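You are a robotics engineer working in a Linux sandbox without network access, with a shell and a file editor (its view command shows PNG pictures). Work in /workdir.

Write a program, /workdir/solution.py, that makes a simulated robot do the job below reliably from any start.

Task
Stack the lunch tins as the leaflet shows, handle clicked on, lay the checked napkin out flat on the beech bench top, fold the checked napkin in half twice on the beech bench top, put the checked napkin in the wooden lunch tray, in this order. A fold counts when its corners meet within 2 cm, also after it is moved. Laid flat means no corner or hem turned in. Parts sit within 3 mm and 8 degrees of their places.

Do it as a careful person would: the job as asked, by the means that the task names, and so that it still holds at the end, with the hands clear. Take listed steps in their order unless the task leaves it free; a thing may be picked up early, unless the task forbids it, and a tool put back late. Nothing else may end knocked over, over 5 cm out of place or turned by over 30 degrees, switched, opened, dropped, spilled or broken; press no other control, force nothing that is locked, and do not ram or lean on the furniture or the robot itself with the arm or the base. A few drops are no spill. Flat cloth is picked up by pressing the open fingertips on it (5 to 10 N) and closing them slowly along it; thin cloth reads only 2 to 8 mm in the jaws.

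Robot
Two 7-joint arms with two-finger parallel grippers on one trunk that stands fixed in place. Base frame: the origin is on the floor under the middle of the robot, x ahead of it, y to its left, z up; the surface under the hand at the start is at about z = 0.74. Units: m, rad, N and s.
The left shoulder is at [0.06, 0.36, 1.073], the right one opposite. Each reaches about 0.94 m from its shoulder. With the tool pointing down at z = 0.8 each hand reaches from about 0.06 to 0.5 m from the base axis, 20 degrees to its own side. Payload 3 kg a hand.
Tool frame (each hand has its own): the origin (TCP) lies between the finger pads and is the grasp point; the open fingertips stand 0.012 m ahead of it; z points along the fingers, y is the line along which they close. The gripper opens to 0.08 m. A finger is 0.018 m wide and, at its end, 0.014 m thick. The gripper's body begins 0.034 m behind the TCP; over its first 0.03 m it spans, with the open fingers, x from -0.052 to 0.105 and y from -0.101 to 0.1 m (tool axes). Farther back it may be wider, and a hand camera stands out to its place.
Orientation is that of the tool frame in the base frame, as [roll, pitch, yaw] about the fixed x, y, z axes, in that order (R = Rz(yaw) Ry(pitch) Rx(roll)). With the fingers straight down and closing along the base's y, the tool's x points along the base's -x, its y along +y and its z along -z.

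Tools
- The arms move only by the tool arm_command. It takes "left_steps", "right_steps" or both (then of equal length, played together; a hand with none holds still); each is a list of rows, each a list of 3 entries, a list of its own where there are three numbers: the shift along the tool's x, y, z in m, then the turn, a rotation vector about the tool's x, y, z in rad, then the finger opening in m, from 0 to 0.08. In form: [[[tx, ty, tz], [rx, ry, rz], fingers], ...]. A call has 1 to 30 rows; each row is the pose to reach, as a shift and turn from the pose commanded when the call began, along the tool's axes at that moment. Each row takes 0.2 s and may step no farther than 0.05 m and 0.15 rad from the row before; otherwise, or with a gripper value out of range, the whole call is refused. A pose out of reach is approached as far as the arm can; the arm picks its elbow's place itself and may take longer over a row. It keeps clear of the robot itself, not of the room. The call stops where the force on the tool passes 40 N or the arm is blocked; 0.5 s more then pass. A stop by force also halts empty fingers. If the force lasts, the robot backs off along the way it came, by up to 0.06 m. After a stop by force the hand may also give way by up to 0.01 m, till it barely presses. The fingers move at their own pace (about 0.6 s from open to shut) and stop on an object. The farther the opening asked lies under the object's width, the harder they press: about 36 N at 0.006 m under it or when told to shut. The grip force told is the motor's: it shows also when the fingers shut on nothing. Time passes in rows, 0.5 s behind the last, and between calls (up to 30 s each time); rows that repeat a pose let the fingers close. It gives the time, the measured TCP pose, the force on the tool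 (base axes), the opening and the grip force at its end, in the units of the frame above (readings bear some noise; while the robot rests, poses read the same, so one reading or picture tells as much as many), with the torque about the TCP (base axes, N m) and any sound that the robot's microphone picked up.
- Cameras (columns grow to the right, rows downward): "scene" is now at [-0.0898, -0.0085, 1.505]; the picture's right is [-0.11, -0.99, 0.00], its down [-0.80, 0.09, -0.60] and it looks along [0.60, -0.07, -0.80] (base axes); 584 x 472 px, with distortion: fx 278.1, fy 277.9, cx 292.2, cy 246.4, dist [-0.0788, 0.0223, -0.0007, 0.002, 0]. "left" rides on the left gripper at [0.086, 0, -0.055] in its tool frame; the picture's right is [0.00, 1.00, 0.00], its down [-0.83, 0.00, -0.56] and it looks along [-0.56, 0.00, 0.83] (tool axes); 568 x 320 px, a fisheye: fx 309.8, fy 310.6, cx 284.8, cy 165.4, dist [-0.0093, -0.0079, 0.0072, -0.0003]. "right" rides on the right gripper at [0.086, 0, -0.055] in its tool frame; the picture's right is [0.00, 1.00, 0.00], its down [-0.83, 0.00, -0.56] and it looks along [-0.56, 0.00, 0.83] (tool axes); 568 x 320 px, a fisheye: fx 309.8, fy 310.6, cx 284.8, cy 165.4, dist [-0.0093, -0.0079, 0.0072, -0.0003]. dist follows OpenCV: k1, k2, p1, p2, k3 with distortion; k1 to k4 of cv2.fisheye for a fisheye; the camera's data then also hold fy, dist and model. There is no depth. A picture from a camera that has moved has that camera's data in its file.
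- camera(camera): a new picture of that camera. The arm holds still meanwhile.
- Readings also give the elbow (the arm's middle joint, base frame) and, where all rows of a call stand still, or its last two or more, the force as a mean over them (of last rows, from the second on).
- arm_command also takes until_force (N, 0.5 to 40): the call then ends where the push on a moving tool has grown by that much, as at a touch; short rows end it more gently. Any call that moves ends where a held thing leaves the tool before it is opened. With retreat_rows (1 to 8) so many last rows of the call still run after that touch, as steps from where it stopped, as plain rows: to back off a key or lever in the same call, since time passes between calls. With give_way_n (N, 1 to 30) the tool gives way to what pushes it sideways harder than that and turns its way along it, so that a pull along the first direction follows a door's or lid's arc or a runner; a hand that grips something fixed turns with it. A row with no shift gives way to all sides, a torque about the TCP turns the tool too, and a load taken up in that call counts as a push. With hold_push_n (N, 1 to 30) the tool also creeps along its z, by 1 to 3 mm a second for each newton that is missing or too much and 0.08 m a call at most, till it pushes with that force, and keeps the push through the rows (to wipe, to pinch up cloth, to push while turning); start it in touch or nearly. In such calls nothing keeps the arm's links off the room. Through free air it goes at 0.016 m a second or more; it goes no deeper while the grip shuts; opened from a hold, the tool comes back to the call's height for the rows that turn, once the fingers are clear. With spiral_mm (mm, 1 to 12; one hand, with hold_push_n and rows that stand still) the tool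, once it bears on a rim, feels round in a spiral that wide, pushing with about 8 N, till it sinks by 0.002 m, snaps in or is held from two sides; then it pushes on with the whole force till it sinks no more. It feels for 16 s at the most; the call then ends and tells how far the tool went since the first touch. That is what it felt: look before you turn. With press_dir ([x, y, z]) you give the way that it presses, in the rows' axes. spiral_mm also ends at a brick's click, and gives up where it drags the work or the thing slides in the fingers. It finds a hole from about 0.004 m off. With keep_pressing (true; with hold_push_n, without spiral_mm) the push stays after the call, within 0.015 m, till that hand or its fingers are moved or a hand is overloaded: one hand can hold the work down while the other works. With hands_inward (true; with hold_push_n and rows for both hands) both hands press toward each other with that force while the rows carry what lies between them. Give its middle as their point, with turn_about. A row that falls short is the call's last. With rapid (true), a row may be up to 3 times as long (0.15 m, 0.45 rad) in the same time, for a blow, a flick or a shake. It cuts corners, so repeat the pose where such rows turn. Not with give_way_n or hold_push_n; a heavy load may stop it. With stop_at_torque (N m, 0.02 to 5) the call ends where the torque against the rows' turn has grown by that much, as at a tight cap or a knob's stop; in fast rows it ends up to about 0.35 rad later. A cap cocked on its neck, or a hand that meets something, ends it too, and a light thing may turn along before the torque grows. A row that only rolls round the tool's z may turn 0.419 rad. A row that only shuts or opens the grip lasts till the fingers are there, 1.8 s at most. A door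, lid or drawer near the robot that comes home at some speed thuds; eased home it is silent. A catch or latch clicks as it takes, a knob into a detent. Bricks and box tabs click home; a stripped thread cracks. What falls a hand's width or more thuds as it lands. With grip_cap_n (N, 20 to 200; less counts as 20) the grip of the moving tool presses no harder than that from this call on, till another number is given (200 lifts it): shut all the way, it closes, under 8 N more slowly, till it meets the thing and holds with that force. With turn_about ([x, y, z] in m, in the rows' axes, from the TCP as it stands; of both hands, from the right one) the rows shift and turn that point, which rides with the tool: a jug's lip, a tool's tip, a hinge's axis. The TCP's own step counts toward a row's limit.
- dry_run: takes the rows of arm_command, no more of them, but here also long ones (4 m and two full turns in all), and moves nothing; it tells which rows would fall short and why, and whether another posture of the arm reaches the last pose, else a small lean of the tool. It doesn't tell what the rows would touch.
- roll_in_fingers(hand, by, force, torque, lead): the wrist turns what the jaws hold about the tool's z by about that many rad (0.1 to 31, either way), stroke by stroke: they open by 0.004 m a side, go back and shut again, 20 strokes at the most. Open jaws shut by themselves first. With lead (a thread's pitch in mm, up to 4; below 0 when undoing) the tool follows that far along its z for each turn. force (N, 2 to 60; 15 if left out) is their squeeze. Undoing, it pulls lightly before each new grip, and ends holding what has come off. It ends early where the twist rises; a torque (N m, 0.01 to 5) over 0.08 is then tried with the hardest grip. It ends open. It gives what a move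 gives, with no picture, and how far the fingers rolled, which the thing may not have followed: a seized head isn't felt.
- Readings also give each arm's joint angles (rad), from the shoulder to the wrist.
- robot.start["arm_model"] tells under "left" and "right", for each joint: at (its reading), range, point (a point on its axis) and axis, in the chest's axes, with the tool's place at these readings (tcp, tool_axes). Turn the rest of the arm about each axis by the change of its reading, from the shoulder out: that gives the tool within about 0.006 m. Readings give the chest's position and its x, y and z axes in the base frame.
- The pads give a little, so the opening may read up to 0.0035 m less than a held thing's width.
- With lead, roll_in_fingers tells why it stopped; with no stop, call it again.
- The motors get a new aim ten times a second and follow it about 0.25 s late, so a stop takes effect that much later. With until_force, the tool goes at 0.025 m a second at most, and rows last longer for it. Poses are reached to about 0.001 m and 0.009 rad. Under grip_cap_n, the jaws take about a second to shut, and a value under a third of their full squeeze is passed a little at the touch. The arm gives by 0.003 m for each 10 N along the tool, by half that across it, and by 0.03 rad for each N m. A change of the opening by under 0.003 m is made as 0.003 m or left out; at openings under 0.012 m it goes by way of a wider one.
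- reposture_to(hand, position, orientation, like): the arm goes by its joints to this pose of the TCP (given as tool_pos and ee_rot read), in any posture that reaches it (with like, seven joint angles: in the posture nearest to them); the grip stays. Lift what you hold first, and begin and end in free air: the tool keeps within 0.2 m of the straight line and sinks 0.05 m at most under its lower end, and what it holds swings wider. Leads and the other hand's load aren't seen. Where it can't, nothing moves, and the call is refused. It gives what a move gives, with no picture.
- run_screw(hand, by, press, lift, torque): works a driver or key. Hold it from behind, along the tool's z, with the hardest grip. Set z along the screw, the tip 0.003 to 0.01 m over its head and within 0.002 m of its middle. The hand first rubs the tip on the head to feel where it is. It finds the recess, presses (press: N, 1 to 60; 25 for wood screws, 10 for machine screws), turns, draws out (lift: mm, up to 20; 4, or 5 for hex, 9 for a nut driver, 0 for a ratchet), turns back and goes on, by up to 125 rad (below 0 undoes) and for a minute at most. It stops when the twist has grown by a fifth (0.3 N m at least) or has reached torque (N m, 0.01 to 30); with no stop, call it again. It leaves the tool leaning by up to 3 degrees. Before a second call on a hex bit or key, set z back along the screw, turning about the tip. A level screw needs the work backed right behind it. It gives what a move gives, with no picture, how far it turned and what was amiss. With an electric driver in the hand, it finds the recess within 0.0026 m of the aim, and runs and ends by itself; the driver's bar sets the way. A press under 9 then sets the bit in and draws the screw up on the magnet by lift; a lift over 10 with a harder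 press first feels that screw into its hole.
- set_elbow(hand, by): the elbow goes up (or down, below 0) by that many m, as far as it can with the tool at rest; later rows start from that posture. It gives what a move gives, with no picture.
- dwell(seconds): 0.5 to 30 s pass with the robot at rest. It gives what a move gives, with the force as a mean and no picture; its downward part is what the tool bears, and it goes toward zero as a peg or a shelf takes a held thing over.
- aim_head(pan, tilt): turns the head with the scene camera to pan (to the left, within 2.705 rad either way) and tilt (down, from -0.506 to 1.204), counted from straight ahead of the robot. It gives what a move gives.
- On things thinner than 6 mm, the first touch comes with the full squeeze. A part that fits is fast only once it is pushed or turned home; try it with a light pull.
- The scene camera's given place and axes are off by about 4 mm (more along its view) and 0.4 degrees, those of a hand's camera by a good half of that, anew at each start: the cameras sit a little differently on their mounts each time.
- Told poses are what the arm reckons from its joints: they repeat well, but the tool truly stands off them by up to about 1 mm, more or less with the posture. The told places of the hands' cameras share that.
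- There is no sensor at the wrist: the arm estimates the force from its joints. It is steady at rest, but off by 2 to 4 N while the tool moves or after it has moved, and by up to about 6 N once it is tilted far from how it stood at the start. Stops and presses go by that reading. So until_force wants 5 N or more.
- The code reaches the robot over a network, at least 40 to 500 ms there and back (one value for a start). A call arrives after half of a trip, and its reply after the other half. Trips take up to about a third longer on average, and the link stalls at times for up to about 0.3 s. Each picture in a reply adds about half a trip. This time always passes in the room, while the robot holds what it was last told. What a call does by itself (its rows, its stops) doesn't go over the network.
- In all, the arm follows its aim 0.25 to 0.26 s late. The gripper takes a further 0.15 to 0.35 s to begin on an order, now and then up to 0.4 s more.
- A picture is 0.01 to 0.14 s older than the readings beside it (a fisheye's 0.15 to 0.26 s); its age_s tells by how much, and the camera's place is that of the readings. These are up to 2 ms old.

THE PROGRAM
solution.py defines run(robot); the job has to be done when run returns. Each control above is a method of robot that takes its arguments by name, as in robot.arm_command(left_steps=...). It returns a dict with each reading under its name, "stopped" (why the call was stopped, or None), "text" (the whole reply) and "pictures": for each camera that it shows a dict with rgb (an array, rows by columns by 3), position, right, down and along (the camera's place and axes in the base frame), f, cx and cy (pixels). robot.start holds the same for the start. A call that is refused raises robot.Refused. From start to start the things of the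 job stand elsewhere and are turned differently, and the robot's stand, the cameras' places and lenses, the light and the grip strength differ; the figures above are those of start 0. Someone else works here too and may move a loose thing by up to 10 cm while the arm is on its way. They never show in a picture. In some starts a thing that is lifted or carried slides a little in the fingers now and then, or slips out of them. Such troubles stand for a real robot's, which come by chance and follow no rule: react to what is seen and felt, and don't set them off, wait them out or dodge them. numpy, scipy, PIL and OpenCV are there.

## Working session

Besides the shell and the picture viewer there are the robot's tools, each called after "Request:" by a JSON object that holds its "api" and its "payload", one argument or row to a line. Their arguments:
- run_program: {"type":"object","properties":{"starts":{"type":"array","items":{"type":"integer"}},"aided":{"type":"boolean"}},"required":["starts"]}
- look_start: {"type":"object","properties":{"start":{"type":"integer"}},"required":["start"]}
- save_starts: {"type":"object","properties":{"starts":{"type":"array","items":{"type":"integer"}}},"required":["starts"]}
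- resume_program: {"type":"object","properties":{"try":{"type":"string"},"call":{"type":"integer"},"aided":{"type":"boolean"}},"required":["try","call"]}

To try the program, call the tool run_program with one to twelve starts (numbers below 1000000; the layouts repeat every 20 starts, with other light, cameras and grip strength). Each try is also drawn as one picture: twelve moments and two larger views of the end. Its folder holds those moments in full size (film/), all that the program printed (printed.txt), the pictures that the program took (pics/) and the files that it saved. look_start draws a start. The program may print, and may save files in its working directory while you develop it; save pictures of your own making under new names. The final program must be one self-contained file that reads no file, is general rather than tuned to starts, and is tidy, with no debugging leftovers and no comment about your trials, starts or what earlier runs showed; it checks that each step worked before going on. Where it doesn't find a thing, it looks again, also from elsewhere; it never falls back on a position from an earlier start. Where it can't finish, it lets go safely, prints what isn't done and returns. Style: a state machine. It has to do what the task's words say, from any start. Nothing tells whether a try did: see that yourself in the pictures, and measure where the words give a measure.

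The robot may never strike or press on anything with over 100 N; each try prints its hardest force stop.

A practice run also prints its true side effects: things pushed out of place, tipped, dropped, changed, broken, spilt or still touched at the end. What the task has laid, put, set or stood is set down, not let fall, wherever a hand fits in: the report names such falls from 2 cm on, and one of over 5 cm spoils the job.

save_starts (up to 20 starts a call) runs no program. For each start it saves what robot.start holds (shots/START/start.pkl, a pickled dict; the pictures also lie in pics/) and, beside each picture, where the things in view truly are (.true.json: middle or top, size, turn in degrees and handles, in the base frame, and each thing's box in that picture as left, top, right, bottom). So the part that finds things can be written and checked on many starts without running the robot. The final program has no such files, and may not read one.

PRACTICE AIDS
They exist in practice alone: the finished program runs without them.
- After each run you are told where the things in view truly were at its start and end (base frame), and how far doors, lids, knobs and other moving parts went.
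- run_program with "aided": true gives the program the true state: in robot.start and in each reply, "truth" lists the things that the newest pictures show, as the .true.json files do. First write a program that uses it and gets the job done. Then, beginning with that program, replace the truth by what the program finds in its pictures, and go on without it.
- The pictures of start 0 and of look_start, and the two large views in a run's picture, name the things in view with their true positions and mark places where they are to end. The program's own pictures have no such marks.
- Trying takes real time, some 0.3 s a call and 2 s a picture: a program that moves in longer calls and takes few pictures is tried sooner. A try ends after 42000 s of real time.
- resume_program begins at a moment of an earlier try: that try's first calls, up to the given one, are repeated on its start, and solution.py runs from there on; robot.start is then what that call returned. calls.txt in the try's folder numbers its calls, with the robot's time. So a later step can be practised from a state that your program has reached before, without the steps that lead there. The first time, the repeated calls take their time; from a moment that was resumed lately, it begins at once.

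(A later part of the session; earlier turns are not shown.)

```bash
cd /workdir; cat dev/p7_napkin.py
```

```text
# ---------------------------------------------------------------- handling the napkin

ONE_LAYER = 0.0012
TWO_LAYERS = 0.0028
CLOSE_PITCH = 0.2
CLOSE_SPAN = 0.13
HALF = NAPKIN / 2
GATHER = 0.033
PACKET_GATHER = 0.037
PACKET_ROLL = 0.0018
RIDGE_OPENING = 0.045
DRAW_BACK = 0.022
RESTORE = 0.014
OVERLAP = 0.008


@dataclass(frozen=True)
class Lay:
    """A way to lay down cloth that hangs from both hands; side tells which way across their line they draw it."""
    middle: np.ndarray
    angle: float
    side: int
    span: float
    length: float
    pitch: float = 0.0
    extra: float = 0.05
    drop: float = 0.007
    floor: float = BENCH_Z
    twist: float = 0.0

    @property
    def way(self):
        return across(heading(self.angle)) * self.side

    @property
    def end(self):
        return self.middle + self.way * (self.length - GATHER) / 2

    def path(self):
        """How far behind its last place and how high the held edge is on its way down."""
        return ((self.length + self.extra, self.length + 0.027), (self.length - 0.02, self.length - 0.033),
                (0.035, 0.022 + self.drop), (0, self.drop))

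    def stations(self):
        """Poses of the hands from where the cloth hangs free to where it lies with its middle in place."""
        return [{hand: pose.within_reach(hand, min(0.08 + 2.5 * up, 0.6)) for hand, pose in pair(
            self.end - self.way * back, self.angle, self.span, self.floor + FINGERTIP + up, 0.0, self.pitch, self.twist).items()}
            for back, up in self.path()]

    def footprint(self, width):
        return rectangle(self.middle - self.way * self.extra / 2, self.angle, width, self.length + GATHER + self.extra)

    def corners(self, width, way):
        """The left and right corner of the laid cloth's edge that faces a way."""
        return edge_toward(rectangle(self.middle, self.angle, width, self.length + GATHER)[::6], way)


def edge_toward(quad, way):
    """The left and right corner of a four-sided figure's edge that faces a way."""
    ends = sorted(np.argsort(quad @ way)[2:], key=lambda k: -quad[k, 1])
    return [Corner(quad[k], unit(unit(quad[k - 1] - quad[k]) + unit(quad[k - 3] - quad[k])), np.pi / 2, 0) for k in ends]


class Napkin:
    """Lays the napkin out, folds it and puts it in the tray."""

    def __init__(self, arms, room):
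        self.arms, self.room = arms, room
        board_edge = room.board.rim()[:, 1].min()
        self.site = vec(max(0.565, room.near + 0.24), min(board_edge - 0.25, room.right + 0.52))
        self.last_seen = self.site
        self.rest = Pose(vec(0.45, self.site[1] + 0.45, 1.1), -0.5)
        self.openings = 0
        self.folds = self.quad = None
        self.berth = self.plan_berth()

    # ------------------------------------------------------------ looking

    def glance(self, hand, at, half, cell=0.0012):
        return Cloth(Plan(self.arms.look(hand), at, half, self.room.level(at) + 0.002, cell))

    def look(self, at=None, distance=0.58):
        """The whole napkin from above; if it is cut off or missing, from other places too."""
        places = [self.last_seen if at is None else at, self.site, self.room.tray.centre, self.site + (-0.15, 0.15),
                  self.site + (0.15, 0.0)]
        cloth = None
        for attempt in range(7):
            place = places.pop(0)
            views = (viewpoint(vec(place + (0.04 * distance, 0), BENCH_Z), distance, 0.0, slant)
                     for slant in (0.1, 0.2, 0.0, 0.3, 0.4, -0.1, 0.5))
            view, _ = best(views, lambda pose: pose.reach("right"), 0.01)
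            self.arms.travel({"right": view, "left": self.rest}, self.room, leeway=0.2)
            cloth = self.glance("right", place, 0.55 * distance, distance / 400)
            if cloth.area and (not cloth.cut.any() or attempt >= 2):
                self.last_seen = cloth.middle
                return cloth
            if cloth.area:
                places.insert(0, cloth.middle + (0.02 * attempt, 0))
            distance = min(distance * 1.25, 0.62)
            if not places:
                break
        raise Trouble("the napkin is not to be seen")

    def close_look(self, hand, corner):
        """A corner as the hand that hovers over it sees it, and the cloth round it."""
        cloth = self.glance(hand, corner.tip, 0.12, 0.0008)
        near = [k for k in cloth.corners if dist(k.tip, corner.tip) < 0.03]
        return min(near, key=lambda k: dist(k.tip, corner.tip), default=corner), cloth

    # ------------------------------------------------------------ taking and laying

    def holds(self, hand, least=ONE_LAYER):
        return self.arms.pose[hand].opening == 0 and least < self.arms.width(hand) < 0.03

    def press(self, grips, inward=None, force=8):
        """Set the open fingertips on the cloth and shut them; with inward, the inner finger stays put."""
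        arms = self.arms
        arms.follow({hand: [grip.shifted(z=0.011), grip] for hand, grip in grips.items()}, ease=3)
        rows = {hand: [grip] * 4 + [grip.but(opening=0.0)] for hand, grip in grips.items()}
        if inward is not None:
            shares = 0.2, 0.4, 0.6, 0.8, 1, 1, 1, 1, 1
            rows = {hand: [grip] * 4 + [grip.but(opening=grip.opening * (1 - shut)).shifted(*inward * grip.opening * moved / 2)
                                        for shut, moved in zip(shares, (0, *shares))] for hand, grip in grips.items()}
        arms.play(rows, hold_push_n=force, grip_cap_n=25)
        if max(arms.width(hand) for hand in grips) > 0.008:
            arms.play({hand: [arms.pose[hand].but(opening=0.0)] * 3 for hand in grips})

    def pinch(self, grips, inward=None, force=8):
        """Take cloth off the bench and lift it a little; across an edge, one hand shuts after the other."""
        arms = self.arms
        grips = {hand: grip.at_height(self.room.level(grip.point[:2]) + FINGERTIP + 0.003 + 0.009 * np.hypot(*grip.lean))
                 for hand, grip in grips.items()}
        arms.travel({hand: grip.shifted(z=0.085) for hand, grip in grips.items()}, self.room)
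        arms.follow({hand: [grip.shifted(z=0.03)] for hand, grip in grips.items()})
        if inward is None or len(grips) == 1:
            self.press(grips, inward, force)
        else:
            self.press({"right": grips["right"]}, inward, force)
            slack = unit(grips["left"].point - grips["right"].point)[:2] * 0.004
            arms.play({"right": [arms.pose["right"].but(opening=0.0).shifted(*slack, 0.003)]})
            self.press({"left": grips["left"]}, inward, force)
        arms.play(arms.rows({hand: [arms.pose[hand].but(opening=0.0).shifted(z=z) for z in (0.015, 0.04)]
                             for hand in grips}, 0.13))
        return all(self.holds(hand) for hand in grips)

    def hem_grip(self, hand, spot, inward, yaw, gather=GATHER, thickness=0.0012):
        """A grip across an edge: one finger just outside it on the bench, the other on the cloth."""
        opening = gather + 0.011
        roll = -thickness / (opening + 0.009) * across(inward)
        return Pose(vec(spot + inward * (gather - opening / 2), self.room.level(spot) + FINGERTIP),
                    nearest_angle(yaw, -SIDE[hand] * 1.2, 2 * np.pi), opening, roll)

    def tip_grip(self, hand, corner, side):
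        """A grip across one hem of a corner, and the way in which it closes."""
        hem = corner.hem(side)
        return self.hem_grip(hand, corner.tip + hem * 0.016, -side * across(hem), bearing(hem)), -side * across(hem)

    def edge_grips(self, left, right, cloths=None):
        """Grips of both hands across the edge between two corners, the way they close, and the side the edge faces."""
        edge, length = unit(right.tip - left.tip), dist(right.tip, left.tip)
        side = np.sign(across(edge) @ (left.inward + right.inward))
        inward = across(edge) * side
        span, pitch, *fold = (length - 0.032, 0.0) if length > 0.25 else (CLOSE_SPAN, CLOSE_PITCH, PACKET_GATHER, PACKET_ROLL)
        grips = {}
        for hand, pose in pair((left.tip + right.tip) / 2, bearing(-edge), span, 0).items():
            spot = cloths[hand].edge_at(pose.point[:2], inward) if cloths else None
            grips[hand] = self.hem_grip(hand, pose.point[:2] if spot is None else spot, inward, pose.yaw, *fold).pitched(pitch)
        return grips, inward, side

    def take_edge(self, left, right):
        """Both hands take an edge after a close look at its ends; gives the side it faces, or 0 if they missed."""
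        grips = self.edge_grips(left, right)[0]
        apart = 0.05 * (dist(left.tip, right.tip) < 0.25)
        self.arms.travel({hand: grip.shifted(*-apart * heading(grip.yaw), 0.12) for hand, grip in grips.items()}, self.room)
        corners, cloths = zip(self.close_look("left", left), self.close_look("right", right))
        grips, inward, side = self.edge_grips(*corners, dict(zip(HANDS, cloths)))
        if self.pinch(grips, inward):
            return side
        self.put_back(HANDS)
        return 0

    def corner_grip(self, hand, corner, depth, opening):
        spot = corner.tip + corner.inward * depth
        return Pose(vec(spot, self.room.level(spot) + FINGERTIP), easy_yaw(hand, bearing(corner.inward)), opening)

    def release(self, hands, outward=(0.0, 0.0)):
        """Open the hands, with the inner fingers staying put, and lift them."""
        arms = self.arms
        start = {hand: arms.pose[hand] for hand in hands}
        arms.play({hand: [pose.but(opening=0.034).shifted(*np.multiply(outward, by)) for by in (0, 0.008, 0.015)]
                   for hand, pose in start.items()})
        arms.follow({hand: [arms.pose[hand].shifted(z=z) for z in (0.03, 0.09)] for hand in hands}, leeway=0.2)

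    def put_back(self, hands):
        """Set down what was only just lifted."""
        self.arms.follow({hand: [self.arms.pose[hand].shifted(z=-0.025)] for hand in hands}, ease=2)
        self.release(hands)

    def let_go(self):
        """After trouble: lower what is still held onto the free bench and open the hands."""
        arms = self.arms
        arms.pose = {hand: arms.measured(hand) for hand in HANDS}
        holding = [hand for hand in HANDS if self.holds(hand)]
        for hand in HANDS:
            if hand not in holding:
                pose = arms.pose[hand].but(opening=0.04)
                aside = Pose(vec(0.45, self.site[1] + 0.45 * SIDE[hand], 1.1), -0.5 * SIDE[hand])
                arms.go(hand, pose, pose.at_height(max(pose.point[2], 1.0)), aside, leeway=1)
        if holding:
            shift = self.site - np.mean([arms.pose[hand].point[:2] for hand in holding], 0)
            high = {hand: arms.pose[hand].at_height(max(arms.pose[hand].point[2], 1.0)) for hand in holding}
            low = {hand: pose.shifted(*shift) for hand, pose in high.items()}
            arms.follow({hand: [high[hand], low[hand], low[hand].at_height(0.8)] for hand in holding}, leeway=1)
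            self.release(holding)
        self.last_seen = self.site

    def ease(self, lay):
        stations = lay.stations()
        between = {hand: stations[2][hand].toward(stations[1][hand], 0.15) for hand in HANDS}
        return min(self.room.ease(poses) for poses in stations + [between]) + 0.005

    def plan_lay(self, wishes, width, leeway=0.3, step=0.02, then=lambda lay: 1):
        """The lay nearest to a wished one that suits both arms and what follows, with the cloth on the free bench."""
        def margin(lay):
            gap = self.room.floor_gap(lay.footprint(width))
            for test in (then, self.ease):
                gap = gap - 0.02 if gap < -0.02 else min(gap, test(lay))
            return gap

        changes = product(np.arange(-4, 5) * step, np.arange(-4, 5) * step, np.arange(-2, 3) * leeway / 2)
        changes = sorted(changes, key=lambda c: np.hypot(c[0], c[1]) + 0.15 * abs(c[2]))
        lay, ease = best((replace(wish, middle=wish.middle + (x, y), angle=wish.angle + twist)
                          for x, y, twist in changes for wish in wishes), margin)
        log('  plan', lay.middle, np.degrees(lay.angle), lay.side, ease)
        return lay

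    def hoist(self, lay):
        """Lift the cloth in both hands till it hangs, and bring it to where the lay begins."""
        arms = self.arms
        first = lay.stations()[0]
        left, right = (arms.pose[hand].point for hand in HANDS)
        middle, span = (left + right) / 2, dist(left, right)
        angle = nearest_angle(bearing(left - right), np.pi / 2, 2 * np.pi)
        twist = arms.pose["right"].yaw - angle
        goal = (first["left"].point + first["right"].point) / 2
        top = max(goal[2], middle[2])
        route = [{hand: arms.pose[hand].at_height(middle[2] + min(0.14, top - middle[2])) for hand in HANDS}]
        for share in (0.25, 0.5, 0.75):
            z = min(top, route[0]["left"].point[2] + 0.5 * share)
            poses = pair(middle[:2] + (goal - middle)[:2] * share, angle + (lay.angle - angle) * share,
                         span + (lay.span - span) * share, z, 0.0, lay.pitch, twist + (lay.twist - twist) * share)
            route.append({hand: pose.within_reach(hand, 0.4) for hand, pose in poses.items()})
        self.draw(route + [first])

    def draw(self, stations, **options):
        self.arms.follow({hand: [poses[hand] for poses in stations] for hand in HANDS}, leeway=0.03, **options)
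        if not all(self.holds(hand) for hand in HANDS):
            raise Trouble("the napkin slipped")

    def lay(self, lay, hands=HANDS):
        """Let the cloth hang, draw it down onto its place, and open the hands."""
        self.hoist(lay)
        self.draw(lay.stations()[1:], ease=3)
        self.release(hands, lay.way)
        self.last_seen = lay.middle

    def spread(self, side, span, twist=0.0):
        """Lay the napkin out from the two neighbouring corners in the hands."""
        angle = np.pi / 2 + np.clip(-0.1 - self.site[1], 0, 0.2)
        self.lay(self.plan_lay([Lay(self.site, angle, side, span, NAPKIN - GATHER, extra=0.06, drop=0.018, twist=twist)], NAPKIN))

    # ------------------------------------------------------------ laying it flat

    def suits(self, hand, grip):
        return self.room.ease({hand: grip}) > -0.01 and grip.point[0] > self.room.near + 0.03

    def take_first_corner(self, cloth):
        """The right hand takes a corner, or else any part; gives how its yaw differs from the corner's middle line."""
        corners = [k for k in cloth.corners if self.suits("right", self.corner_grip("right", k, 0.02, 0.05))]
        corners.sort(key=lambda k: 2 * (k.tip[1] - cloth.middle[1]) - k.grade)
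        choice = max(self.openings - 1, 0) // 2 % (len(corners) + 1)
        self.openings += 1
        if choice == len(corners):
            grip = Pose(vec(cloth.middle, 0), 0.7 * self.openings % 2, 0.05)
            return 0.0 if self.pinch({"right": grip}) else None
        corner = corners[choice]
        self.arms.travel({"right": self.corner_grip("right", corner, 0.0, OPEN).shifted(z=0.15)}, self.room)
< truncated lines 290-313 >
...ay

    def far_end(self, near, way):
        """The end of the drawn-out napkin, seen by the left hand."""
        view = viewpoint(vec(near, BENCH_Z), 0.34, bearing(way), 0.45).within_reach("left")
        self.arms.travel({"left": view}, self.room, leeway=0.1)
        cloth = self.glance("left", near, 0.24)
        if not len(cloth.outline):
            raise Trouble("the napkin's far end is not to be seen")
        tip = cloth.outline[np.argmin(cloth.outline @ way)]
        ends = [k for k in cloth.corners if (k.tip - tip) @ way < 0.025 and k.inward @ way > 0.5]
        return max(ends, key=lambda k: k.grade, default=Corner(tip, way, np.pi / 2, 0))

    def take_diagonal(self, twist):
        """Get opposite corners into the hands; the right hand moves to the far end as long as that is too near."""
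        arms = self.arms
        for regrasps in range(3):
            near, way = self.draw_out(twist)
            held = arms.pose["right"]
            for attempt in range(3):
                end = self.far_end(near, way)
                grip = self.corner_grip("left", end, 0.03 + 0.006 * attempt, 0.065)
                span = dist(grip.point, held.point)
                log('  span', span)
                if span < (0.375, 0.35, 0.3)[regrasps] or self.room.ease({"left": grip, "right": held}) < -0.01:
                    break
                if self.pinch({"left": grip}):
                    return twist, span
                self.release(["left"])
            arms.follow({"left": [self.rest], "right": [held.shifted(*-way * 0.13).at_height(0.8)]}, leeway=0.1)
            self.release(["right"])
            grip, twist = self.corner_grip("right", end, 0.03, 0.06), 0.0
            if regrasps == 2 or not self.suits("right", grip) or not self.pinch({"right": grip}):
                break
        raise Trouble("no opposite corners were caught")

    def take_apex(self, lay):
        """The left hand takes the upper point of the triangle; gives the side to which its hem faces."""
        near = lay.middle - lay.way * 0.1
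        held = self.arms.pose["right"]
        for attempt in range(3):
            view = viewpoint(vec(near, BENCH_Z), 0.3, bearing(held.point[:2] - near), 0.55).within_reach("left")
            self.arms.travel({"left": view}, self.room, leeway=0.1)
            corners = self.glance("left", near, 0.2).corners
            if not corners:
                break
            apex = max(corners, key=lambda k: 0.05 * k.grade - k.tip @ lay.way)
            side = max((-1, 1), key=lambda s: apex.hem(s) @ (held.point[:2] - apex.tip))
            grip, inward = self.tip_grip("left", apex, side)
            grip, ease = best([grip, grip.pitched(CLOSE_PITCH)], lambda g: self.room.ease({"left": g, "right": held}))
            if ease < -0.01:
                break
            if self.pinch({"left": grip}, inward) and (attempt or not self.holds("left", TWO_LAYERS)):
                return -side
            self.put_back(["left"])
        raise Trouble("no second corner was caught")

    def open_up(self, cloth):
        """From a heap by way of a triangle to two neighbouring corners."""
        twist = self.take_first_corner(cloth)
        if twist is None:
            raise Trouble("the napkin was not caught")
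        twist, span = self.take_diagonal(twist)
        span = min(span + 0.01, 0.43)
        wish = Lay(self.site + (0.006, 0), np.radians(80), -1, span, 0.235, CLOSE_PITCH, drop=0.035, twist=twist)
        lay = self.plan_lay([wish], span - 0.05, 0.1)
        self.lay(lay, ["left"])
        side = self.take_apex(lay)
        self.spread(side, 0.31, twist - side * np.pi / 4 if twist else 0.0)

    def lay_again(self, cloth):
        """Lay the napkin anew from its neatest hem; tells whether one was within reach."""
        def margin(ends):
            grips = self.edge_grips(*ends)[0]
            left, right = (grips[hand].point[:2] for hand in HANDS)
            return min(self.room.ease(grips), left[1] - right[1] + 0.1, self.room.floor_gap(np.array([left, right])) - 0.02)

        for hem in cloth.hems():
            ends, ease = best((hem, hem[::-1]), margin, 1)
            if ease > -0.008:
                side = self.take_edge(*ends)
                if side:
                    self.spread(side, 0.316)
                return True
        return False

    def flatten(self):
        relays = 0
        for _ in range(9):
            cloth = self.look()
            match, lack = cloth.flatness()
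            log('flat?', cloth.area / NAPKIN ** 2, match, lack, len(cloth.hems()))
            if match > 0.5 and lack < 0.013 + 0.002 * relays and cloth.area > 0.95 * NAPKIN ** 2:
                return cloth
            if cloth.area > 0.62 * NAPKIN ** 2 and relays < 4 and self.lay_again(cloth):
                relays += 1
            else:
                relays = 0
                self.open_up(cloth)
        raise Trouble("the napkin does not lie flat")

    # ------------------------------------------------------------ folding

    def astride(self, cloth, grips):
        """The grips moved, after a close look, onto the border between the checks that halves the cloth."""
        left, right = (grips[hand].point[:2] for hand in HANDS)
        along = unit(left - right)
        way = across(along)
        self.arms.travel({hand: grip.shifted(*SIDE[hand] * along * 0.01, 0.1) for hand, grip in grips.items()}, self.room)
        spots = {hand: grip.point[:2] - SIDE[hand] * along * 0.015 for hand, grip in grips.items()}
        border = nearest_angle(0, np.angle(sum(np.exp(1j * cloth.phase(spot, way)) for spot in spots.values())))
        moved = {}
        for hand, spot in spots.items():
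            beyond = nearest_angle(self.glance(hand, spot, 0.06, 0.0008).phase(spot, way) - border, 0, 2 * np.pi)
            log('  border', hand, nearest_angle(cloth.phase(spot, way) - border, 0, 2 * np.pi) / np.pi * CHECK * 1000, beyond / np.pi * CHECK * 1000)
            moved[hand] = grips[hand].shifted(*-way * CHECK * beyond / np.pi)
        return moved

    def fold_once(self, cloth):
        """Pinch a ridge along the middle, lift it so that the halves hang together, and lay them down."""
        def next_grips(lay):
            return self.room.ease(self.crosswise(lay.middle - lay.way * HALF / 2, lay.way)[0])

        quad = cloth.quad()
        middles = (quad + np.roll(quad, 1, 0)) / 2
        lines = [((middles[k] + middles[k - 2]) / 2, nearest_angle(bearing(middles[k] - middles[k - 2]), np.pi / 2),
                  dist(middles[k], middles[k - 2]) - 0.05) for k in (0, 1)]
        lines.sort(key=lambda line: abs(line[1] - np.pi / 2))
        line, _ = best(lines, lambda line: self.room.ease(pair(*line, BENCH_Z + FINGERTIP)), 0)
        wishes = [Lay(self.site, np.radians(angle), side, line[2], 0.155, extra=0.07) for angle in (150, 30) for side in (1, -1)]
        lay = self.plan_lay(wishes, NAPKIN, 0.2, then=next_grips)
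        grips = self.astride(cloth, pair(*line, BENCH_Z + FINGERTIP, RIDGE_OPENING))
        if not self.pinch(grips, force=10):
            self.put_back(HANDS)
            raise Trouble("the napkin's middle was not caught")
        self.lay(lay)
        self.folds = [lay.way]
        return self.folded(NAPKIN, HALF)

    def folded(self, length, width):
        """The folded napkin from above; it has to be neat and of that size."""
        cloth = self.look(distance=0.22 + 0.75 * length)
        quad = cloth.quad()
        if quad is not None:
            if dist(quad[0], quad[1]) < dist(quad[1], quad[2]):
                quad = np.roll(quad, 1, 0)
            excess = np.linalg.norm(quad - np.roll(quad, -1, 0), axis=1) - (length, width, length, width)
            log('folded', np.int32(excess * 1000), cloth.area / (length * width))
            if -0.03 < excess.min() and excess.max() < 0.04 and cloth.area > 0.8 * length * width:
                self.quad = quad
                return cloth
        raise Trouble("the fold is not neat")

    @staticmethod
    def crosswise(hem, to_spine):
        """Grips on the line across the once folded napkin, and the hands that are at its fold and at its open edge."""
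        angle = nearest_angle(bearing(to_spine), np.pi / 2)
        at_spine, at_hem = HANDS if heading(angle) @ to_spine > 0 else HANDS[::-1]
        grips = pair(hem + to_spine * 0.068, angle, 0.136, BENCH_Z + FINGERTIP, RIDGE_OPENING)
        return {**grips, at_spine: grips[at_spine].pitched(0.3)}, at_spine, at_hem

    def touch_down(self, hand, grip):
        """Lower the open fingertips from just above till they all but touch the cloth."""
        grip = grip.at_height(BENCH_Z + FINGERTIP + 0.003 + 0.009 * np.hypot(*grip.lean))
        self.arms.go(hand, grip.shifted(z=0.03), grip.shifted(z=0.011), grip, ease=3)

    def wipe(self, hand, shift):
        """Slide the uppermost layer along under the fingertips."""
        pose = self.arms.pose[hand]
        rows = [pose.shifted(*shift * share) for share in np.clip(np.arange(-3, 10) / 8, 0, 1)]
        self.arms.play({hand: rows}, hold_push_n=6, keep_pressing=True)

    def plan_packet(self, sides, to_left, length=0.143):
        """Where to lay the twice folded napkin, so that both its folds can be taken with the tray alongside."""
        later = replace(self.room, tray=self.berth)

        def beside_tray(lay):
            edges = (self.edge_grips(*lay.corners(HALF, way))[0] for way in (lay.way, to_left * heading(lay.angle)))
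            return min(self.berth.gap(rectangle(lay.middle, lay.angle, HALF, HALF)).min() - 0.005, *map(later.ease, edges))

        wishes = [Lay(self.site + (-0.02, 0.08), np.radians(angle), side, self.span(), length, CLOSE_PITCH, 0.1)
                  for angle in (130, 40) for side in sides]
        return self.plan_lay(wishes, HALF, 0.15, 0.025, beside_tray)

    def span(self):
        return dist(*(self.arms.pose[hand].point for hand in HANDS))

    def hands_along(self, way):
        """1 if the left hand stands farther that way than the right, else -1."""
        return np.sign((self.arms.pose["left"].point - self.arms.pose["right"].point)[:2] @ way)

    def lay_packet(self, lay, held, to_left):
        """Lay down the twice folded napkin that hangs by one of its folds, and note where both folds then face."""
        self.lay(lay)
        self.folds = [lay.way if fold == held else to_left * heading(lay.angle) for fold in (0, 1)]
        self.part_hands()
        self.folded(HALF, HALF)

    def fold_twice(self, cloth):
        """The same across the middle of the strip.

        Fingertips gather only the layer they touch and what lies on it. So one hand slides the upper layer back a
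        little, and the other comes down on the edge of the lower one.
        """
        arms = self.arms
        spine, hem = sorted((self.quad + np.roll(self.quad, -1, 0))[::2] / 2, key=lambda middle: -middle @ self.folds[0])
        to_spine = unit(spine - hem)
        along = across(to_spine)
        grips, at_spine, at_hem = self.crosswise(hem, to_spine)
        grips = self.astride(cloth, grips)
        self.touch_down(at_spine, grips[at_spine])
        self.wipe(at_spine, to_spine * DRAW_BACK)
        close = self.glance(at_hem, hem, 0.07, 0.0006)
        edges = [close.edge_at(grips[at_hem].point[:2] + along * by, to_spine) for by in (-0.03, 0.03)]
        if any(edge is None for edge in edges):
            raise Trouble("the napkin's open edge is not to be seen")
        spot = np.mean(edges, 0)
        slip = nearest_angle(close.phase(spot + to_spine * 0.007, along, 0.25) - cloth.phase(grips[at_hem].point[:2] + to_spine * 0.03, along), 0, 2 * np.pi)
        log('  hem', np.array([(edge - hem) @ to_spine * 1000 for edge in edges]), slip / np.pi * CHECK * 1000)
        spot += to_spine * (OVERLAP - 0.009) - along * CHECK * slip / np.pi
        self.touch_down(at_hem, grips[at_hem].but(point=vec(spot, 0)))
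        arms.play({at_hem: [arms.pose[at_hem]] * 4}, hold_push_n=8, keep_pressing=True)
        self.glance(at_hem, hem, 0.07, 0.0006)
        self.wipe(at_spine, -to_spine * RESTORE)
        self.glance(at_hem, hem, 0.07, 0.0006)
        arms.play({hand: [arms.pose[hand]] * 3 + [arms.pose[hand].but(opening=0.0)] for hand in HANDS}, hold_push_n=10, grip_cap_n=25)
        arms.play(arms.rows({hand: [arms.pose[hand].but(opening=0.0).shifted(z=z) for z in (0.015, 0.04)] for hand in HANDS}, 0.13))
        self.glance(at_hem, hem, 0.07, 0.0006)
        to_left = self.hands_along(to_spine)
        self.lay_packet(self.plan_packet((-1, 1), to_left, 0.153), 1, to_left)

    def take_fold(self, fold):
        """Both hands take the napkin by its first (0) or second (1) fold; gives the side that this faces."""
        for _ in range(3):
            side = self.take_edge(*edge_toward(self.quad, self.folds[fold]))
            if side:
                return side, self.hands_along(self.folds[1 - fold])
            self.part_hands()
            self.folded(HALF, HALF)
        raise Trouble("the folded napkin was not caught")

    def even_out(self, fold):
        """Let the twice folded napkin hang by a fold, so that its layers fall into place, and lay it down again."""
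        side, to_left = self.take_fold(fold)
        self.lay_packet(self.plan_packet([side], to_left), fold, to_left)

    def part_hands(self):
        apart = unit(self.arms.pose["left"].point - self.arms.pose["right"].point)[:2] * 0.04
        self.arms.follow({hand: [self.arms.pose[hand].shifted(*SIDE[hand] * apart, 0.12)] for hand in HANDS}, leeway=0.2)

    # ------------------------------------------------------------ into the tray

    @staticmethod
    def tray_lay(tray):
        """A lay that draws the napkin's lower end in over the rim."""
        return Lay(tray.centre, tray.yaw + np.pi / 2, -1, CLOSE_SPAN, 0.14, CLOSE_PITCH, 0.09, floor=TRAY_FLOOR + 0.002)

    def plan_berth(self):
        """The place farthest to the right where both hands reach into the tray."""
        def margin(tray):
            gap = self.room.floor_gap(tray.rim(), tray=False) + 0.012
            return gap - 0.02 if gap < 0 else min(gap, self.ease(self.tray_lay(tray)))

        places = product(np.arange(-0.4, -0.2, 0.015), np.arange(0.44, 0.57, 0.015), (0.0, 0.2))
        berth, ease = best((Square(vec(x, y), yaw, TRAY_HALF) for y, x, yaw in places), margin, 0.01)
        log('  berth', berth.centre, berth.yaw, ease)
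        return berth

    def put_in_tray(self, fold):
        self.last_seen = self.quad.mean(0)
        self.folded(HALF, HALF)
        side, to_left = self.take_fold(fold)
        self.lay_packet(self.tray_lay(self.room.tray), fold, to_left)

    def check_in_tray(self):
        self.last_seen = self.room.tray.centre
        self.folded(HALF, HALF)
        if self.room.tray.gap(self.quad).max() > 0:
            raise Trouble("the napkin is not inside the tray")
```

```bash
cd /workdir; sed -n 286,316p dev/p7_napkin.py; cat dev/p1_core.py dev/p2_arms.py
```

```text
            grip = Pose(vec(cloth.middle, 0), 0.7 * self.openings % 2, 0.05)
            return 0.0 if self.pinch({"right": grip}) else None
        corner = corners[choice]
        self.arms.travel({"right": self.corner_grip("right", corner, 0.0, OPEN).shifted(z=0.15)}, self.room)
        corner, close = self.close_look("right", corner)
        layered = self.openings % 2 == 0
        for side in sorted((-1, 1), key=lambda s: -close.lies_flat_along(corner, -s)):
            grip, inward = self.tip_grip("right", corner, side)
            if layered:
                grip, inward = Pose(vec(corner.tip + corner.hem(side) * 0.02 + inward * 0.036, grip.point[2]), grip.yaw, 0.036), None
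            if corner.grade > 0.3 and self.suits("right", grip):
                if self.pinch({"right": grip}, inward):
                    return side * np.pi / 4
                self.put_back(["right"])
                break
        return 0.0 if self.pinch({"right": self.corner_grip("right", corner, 0.03, 0.06)}) else None

    def draw_out(self, twist):
        """Let the napkin hang from the right hand and draw it along the bench, so that its far corner comes last."""
        arms = self.arms
        start, end = vec(max(0.42, self.room.near + 0.11), self.site[1] + 0.17), self.site + (0.08, -0.33)
        way = unit(end - start)
        path = [Pose(vec(start + way * along, BENCH_Z + up), bearing(-way) + twist, 0.0).within_reach("right")
                for along, up in ((0.08, 0.45), (0.0, 0.51), (0.07, 0.41), (0.25, 0.35), (0.46, 0.17), (0.53, 0.13))]
        arms.go("right", arms.pose["right"].shifted(z=0.12), *path, leeway=0.05)
        if not self.holds("right"):
            raise Trouble("the napkin slipped")
        return start + way * 0.14, way

    def far_end(self, near, way):
        """The end of the drawn-out napkin, seen by the left hand."""
"""Stack the lunch tins, then flatten the napkin, fold it twice and put it in the tray."""
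from contextlib import suppress
from dataclasses import dataclass, replace
from itertools import combinations, product

import cv2
import numpy as np
from scipy import ndimage, optimize
from scipy.spatial.transform import Rotation

HANDS = ("left", "right")
SIDE = {"left": 1.0, "right": -1.0}
SHOULDER = {hand: np.array([0.06, 0.36 * SIDE[hand], 1.073]) for hand in HANDS}
BENCH_Z = 0.74
FINGERTIP = 0.0125
OPEN = 0.08
CAMERA_AT = np.array([0.086, 0.0, -0.055])
CAMERA_ALONG = np.array([-0.56, 0.0, 0.83]) / np.hypot(0.56, 0.83)
UP = np.array([0.0, 0.0, 1.0])


class Trouble(Exception):
    """A step did not work."""


# ---------------------------------------------------------------- geometry

def vec(*parts):
    return np.hstack(parts).astype(float)


def unit(v):
    return np.asarray(v, float) / (np.linalg.norm(v) + 1e-12)


def dist(a, b):
    return float(np.linalg.norm(np.subtract(a, b)))


def heading(angle):
    return np.array([np.cos(angle), np.sin(angle)])


def bearing(v):
    return float(np.arctan2(v[1], v[0]))


def across(v):
    return np.array([-v[1], v[0]])


def nearest_angle(angle, wish, period=np.pi):
    """The angle plus whole periods that lies nearest to the wished one."""
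    return wish + (angle - wish + period / 2) % period - period / 2


def turn(rotvec):
    return cv2.Rodrigues(np.asarray(rotvec, float))[0]


def fit_line(points):
    """A point on the best straight line through the points, and its direction."""
    middle = points.mean(0)
    return middle, np.linalg.svd(points - middle, full_matrices=False)[2][0]


def crossing(first, second):
    normals = np.array([across(first[1]), across(second[1])])
    return np.linalg.lstsq(normals, [normals[0] @ first[0], normals[1] @ second[0]], rcond=None)[0]


def best(options, margin, enough=0.02):
    """The first option that has enough margin, else the one with most, and its margin."""
    rated = []
    for option in options:
        rated.append((option, margin(option)))
        if rated[-1][1] >= enough:
            break
    if not rated:
        raise Trouble("there is no way to do it")
    return max(rated, key=lambda entry: entry[1])


@dataclass(frozen=True)
class Pose:
    """A tool pose: fingers down with the camera facing yaw, then leaned by a level rotation vector."""
    point: np.ndarray
    yaw: float
    opening: float = OPEN
    lean: tuple = (0.0, 0.0)

    @property
    def axes(self):
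        return turn(vec(self.lean, 0)) @ turn(UP * self.yaw) @ np.diag([-1.0, 1.0, -1.0])

    @property
    def flange(self):
        return self.point - 0.21 * self.axes[:, 2]

    def but(self, **changes):
        return replace(self, **changes)

    def shifted(self, x=0.0, y=0.0, z=0.0):
        return self.but(point=self.point + (x, y, z))

    def at_height(self, z):
        return self.but(point=vec(self.point[:2], z))

    def pitched(self, angle):
        """Leaned about the line of the jaws; above 0 the fingertips swing the way the camera faces."""
        return self.but(lean=self.lean - angle * across(heading(self.yaw)))

    def toward(self, goal, share):
        return Pose(self.point + (goal.point - self.point) * share, self.yaw + (goal.yaw - self.yaw) * share,
                    goal.opening, self.lean + np.subtract(goal.lean, self.lean) * share)

    def reach(self, hand):
        """How far the arm, with its elbow up, stays from being too folded or too stretched."""
        fingers, flange = self.axes[:, 2], self.flange - SHOULDER[hand]
        along = flange @ fingers
        span = np.hypot(along, np.linalg.norm(flange - along * fingers) - 0.088)
        return min(span - 0.275, 0.71 - span)

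    def within_reach(self, hand, most=0.7):
        """Leaned toward or away from the shoulder no more than the arm needs."""
        hinge = across(unit((self.point - SHOULDER[hand])[:2]))
        angles = sorted(np.arange(-most, most + 0.01, 0.05), key=abs)
        leaned = (self.but(lean=self.lean + hinge * angle) for angle in [0.0] + angles)
        return best(leaned, lambda pose: pose.reach(hand), 0.01)[0]


def pair(middle, angle, span, z, opening=0.0, pitch=0.0, twist=0.0):
    """Poses of both hands on a line that runs from right to left at an angle, cameras outward; twist turns the right."""
    left, right = (Pose(vec(middle + SIDE[hand] * heading(angle) * span / 2, z), angle - np.pi * (hand == "left"),
                        opening).pitched(pitch) for hand in HANDS)
    return {"left": left, "right": right.but(yaw=angle + twist)}


def arm_gap(poses):
    """How far, seen from above, each wrist stays from the other forearm."""
    gaps = []
    for hand, other in (HANDS, HANDS[::-1]):
        arm, wrist = ((poses[h].flange - SHOULDER[other])[:2] for h in (other, hand))
        gaps.append(dist(wrist, unit(arm) * np.clip(wrist @ unit(arm), 0, np.linalg.norm(arm) - 0.088)))
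    return min(gaps) - 0.165


def viewpoint(target, distance, yaw, slant=0.0, opening=OPEN):
    """The pose from which the hand's camera looks at a point, slanted forward from straight down."""
    pose = Pose(np.zeros(3), yaw, opening).pitched(slant - np.arctan2(-CAMERA_ALONG[0], CAMERA_ALONG[2]))
    return pose.but(point=target - pose.axes @ (CAMERA_AT + CAMERA_ALONG * distance))


def easy_yaw(hand, yaw):
    """Of two opposite ways to hold the hand, the one that suits its wrist."""
    return nearest_angle(yaw, -SIDE[hand] * 0.8)


# ---------------------------------------------------------------- pictures

class View:
    """One picture with its camera model."""

    def __init__(self, picture):
        self.rgb = np.asarray(picture["rgb"])
        self.place = np.array(picture["position"], float)
        u, _, vt = np.linalg.svd(np.array([picture[k] for k in ("right", "down", "along")], float))
        self.axes = u @ vt
        self.focal = np.array([picture["f"], picture.get("fy", picture["f"])])
        self.centre = np.array([picture["cx"], picture["cy"]])
        self.lens = np.array(picture["dist"], float)
        self.fisheye = picture["model"] == "fisheye"
        self.clear = np.ones(self.rgb.shape[:2], np.float32)

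    def hide(self, points):
        """Leave out the part of the picture that a solid with these outer points covers."""
        cv2.fillConvexPoly(self.clear, cv2.convexHull(np.int32(self.project(points))), 0)

    def hide_fingers(self, point, axes, opening):
        for side in (-1, 1):
            outline = [[x, side * (opening / 2 + y), z] for x in (-0.013, 0.013)
                       for y, z in ((-0.002, 0.014), (0.017, 0.014), (0.05, -0.03), (0.0, -0.03))]
            self.hide(point + np.array(outline) @ axes.T)

    def project(self, points):
        """Pixels of points in the base frame."""
        q = (np.asarray(points, float) - self.place) @ self.axes.T
        k = self.lens
        if self.fisheye:
            r = np.hypot(q[..., 0], q[..., 1]) + 1e-12
            t = np.arctan2(r, q[..., 2])
            xy = q[..., :2] * (t * np.polyval([*k[::-1], 1], t * t) / r)[..., None]
        else:
            x, y = np.moveaxis(np.clip(q[..., :2] / np.maximum(q[..., 2:], 1e-3), -2, 2), -1, 0)
            r2 = x * x + y * y
            g = np.polyval([k[4], k[1], k[0], 1], r2)
            xy = np.stack([x * g + 2 * k[2] * x * y + k[3] * (r2 + 2 * x * x),
                           y * g + k[2] * (r2 + 2 * y * y) + 2 * k[3] * x * y], -1)
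        return xy * self.focal + self.centre

    def sample(self, points, image=None):
        """The picture's values at a two-dimensional array of points."""
        uv = self.project(points).astype(np.float32)
        return cv2.remap(self.rgb if image is None else image, uv[..., 0], uv[..., 1], cv2.INTER_LINEAR)


class Plan:
    """A picture redrawn as a map of one level plane; rows run along x, columns along y."""

    def __init__(self, view, middle, half, z, cell):
        steps = np.arange(-round(half / cell), round(half / cell) + 1) * cell
        self.origin, self.cell, self.z = np.asarray(middle[:2]) + steps[0], cell, z
        self.xy = np.stack(np.meshgrid(middle[0] + steps, middle[1] + steps, indexing="ij"), -1)
        points = np.dstack([self.xy, np.full(self.xy.shape[:2], z)])
        self.rgb = view.sample(points).astype(np.float32)
        self.seen = view.sample(points, view.clear) > 0.99

    def place(self, index):
        return self.origin + np.asarray(index, float) * self.cell

    def at(self, image, xy):
        """Values of a map-sized image at places."""
        index = np.moveaxis((np.asarray(xy) - self.origin) / self.cell, -1, 0)
        return ndimage.map_coordinates(image.astype(np.float32), index, order=1)

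    def grown(self, mask, by):
        """The mask grown by a distance, or shrunk where that is below 0."""
        if by < 0:
            return ~self.grown(~mask, -by)
        return cv2.distanceTransform((~mask).astype(np.uint8), cv2.DIST_L2, 5) * self.cell <= by

    def closed(self, mask, by):
        return self.grown(self.grown(mask, by), -by)

    def opened(self, mask, by):
        return self.grown(self.grown(mask, -by), by)


def chroma(rgb):
    """How much redder than green and how much greener than blue the colours are, as logarithms."""
    r, g, b = np.moveaxis(np.log(rgb + 6.0), -1, 0)
    return r - g, g - b


def largest_patch(mask, weight=None):
    labels, count = ndimage.label(mask)
    if not count:
        return mask
    sizes = ndimage.sum(mask if weight is None else weight, labels, range(1, count + 1))
    return labels == 1 + int(np.argmax(sizes))


# ---------------------------------------------------------------- the arms

class Arms:
    """Moves the hands through poses and keeps track of what they were last told."""

    def __init__(self, robot):
        self.robot = robot
        self.reading = robot.start
        self.heard = ""
        self.pose = {h: Pose(np.zeros(3), -SIDE[h] * 1.2, min(max(self.width(h), 0.0), OPEN)) for h in HANDS}
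        self.pose = {h: self.measured(h) for h in HANDS}

    def width(self, hand):
        return self.reading[hand + "_gripper_width"]

    def force(self, hand):
        return np.array(self.reading[hand + "_wrist_force"])

    def measured(self, hand):
        axes = Rotation.from_euler("xyz", self.reading[hand + "_ee_rot"]).as_matrix()
        lean = unit(np.cross(-UP, axes[:, 2])) * np.arccos(np.clip(-axes[2, 2], -1, 1))
        yaw = nearest_angle(bearing(-(turn(-lean) @ axes)[:, 0]), self.pose[hand].yaw, 2 * np.pi)
        return Pose(np.array(self.reading[hand + "_tool_pos"], float), yaw, self.pose[hand].opening, lean[:2])

    def play(self, rows, **options):
        """Send poses of 0.2 s each; returns why the robot stopped early, or None."""
        for first in range(0, len(next(iter(rows.values()))), 30):
            steps = {}
            for hand, poses in rows.items():
                origin, back = self.pose[hand].point, self.pose[hand].axes.T
                steps[hand + "_steps"] = [
                    [(back @ (p.point - origin)).tolist(), Rotation.from_matrix(back @ p.axes).as_rotvec().tolist(),
                     float(p.opening)] for p in poses[first:first + 30]]
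            self.reading = self.robot.arm_command(**steps, **options)
            self.heard += self.reading["text"].partition("heard:")[2]
            stopped = self.reading["stopped"]
            for hand, poses in rows.items():
                self.pose[hand] = poses[first:first + 30][-1]
                if stopped or "hold_push_n" in options or "give_way_n" in options:
                    self.pose[hand] = self.measured(hand)
            if stopped:
                return stopped
        return None

    def rows(self, routes, speed):
        """Cut routes with equal numbers of waypoints into rows that the hands play together."""
        rows = {hand: [] for hand in routes}
        last = {hand: self.pose[hand] for hand in routes}
        for goals in zip(*routes.values()):
            goals = dict(zip(routes, goals))
            need = max(max(dist(last[h].point, g.point) / (0.2 * speed),
                           (abs(g.yaw - last[h].yaw) + dist(g.lean, last[h].lean)) / 0.14) for h, g in goals.items())
            count = max(int(np.ceil(need - 1e-6)), 1)
            for hand, goal in goals.items():
                rows[hand] += [last[hand].toward(goal, (k + 1) / count) for k in range(count)]
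            last = goals
        return rows

    def follow(self, routes, speed=0.24, ease=0, leeway=0.02, **options):
        """Move hands along waypoints, the last stretch in at least ease rows; any stop on the way is trouble."""
        routes = {hand: list(route) for hand, route in routes.items()}
        for hand, route in routes.items():
            before = ([self.pose[hand]] + route)[-2]
            route[-1:-1] = [before.toward(route[-1], k / ease) for k in range(1, ease)]
        stopped = self.play(self.rows(routes, speed), **options)
        if stopped:
            raise Trouble(stopped)
        for hand in routes:
            short = dist(self.measured(hand).point, self.pose[hand].point)
            if short > 0.02:
                self.pose[hand] = self.measured(hand)
            if short > leeway:
                raise Trouble(f"the {hand} hand fell short")

    def go(self, hand, *route, **options):
        self.follow({hand: route}, **options)

    def look(self, camera):
        view = View(self.robot.camera(camera=camera)["pictures"][camera])
        if camera in HANDS:
            pose = self.measured(camera)
            view.hide_fingers(pose.point, pose.axes, self.width(camera))
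        return view

    def travel(self, goals, room, **options):
        """Up, across and down to poses, high enough to pass over whatever stands in the way."""
        if all(dist(self.pose[hand].point, goal.point) < 0.1 for hand, goal in goals.items()):
            return self.follow({hand: [goal] for hand, goal in goals.items()}, **options)
        for height in (0.85, 0.98, 1.1):
            routes = {}
            for hand, goal in goals.items():
                ends = self.pose[hand], goal
                routes[hand] = [p.at_height(max(p.point[2], height)).within_reach(hand) for p in ends] + [goal]
            if all(room.clearance(a.toward(b, share)) > 0.025
                   for a, b, _ in routes.values() for share in np.linspace(0.1, 0.9, 9)):
                break
        self.follow(routes, **options)
```

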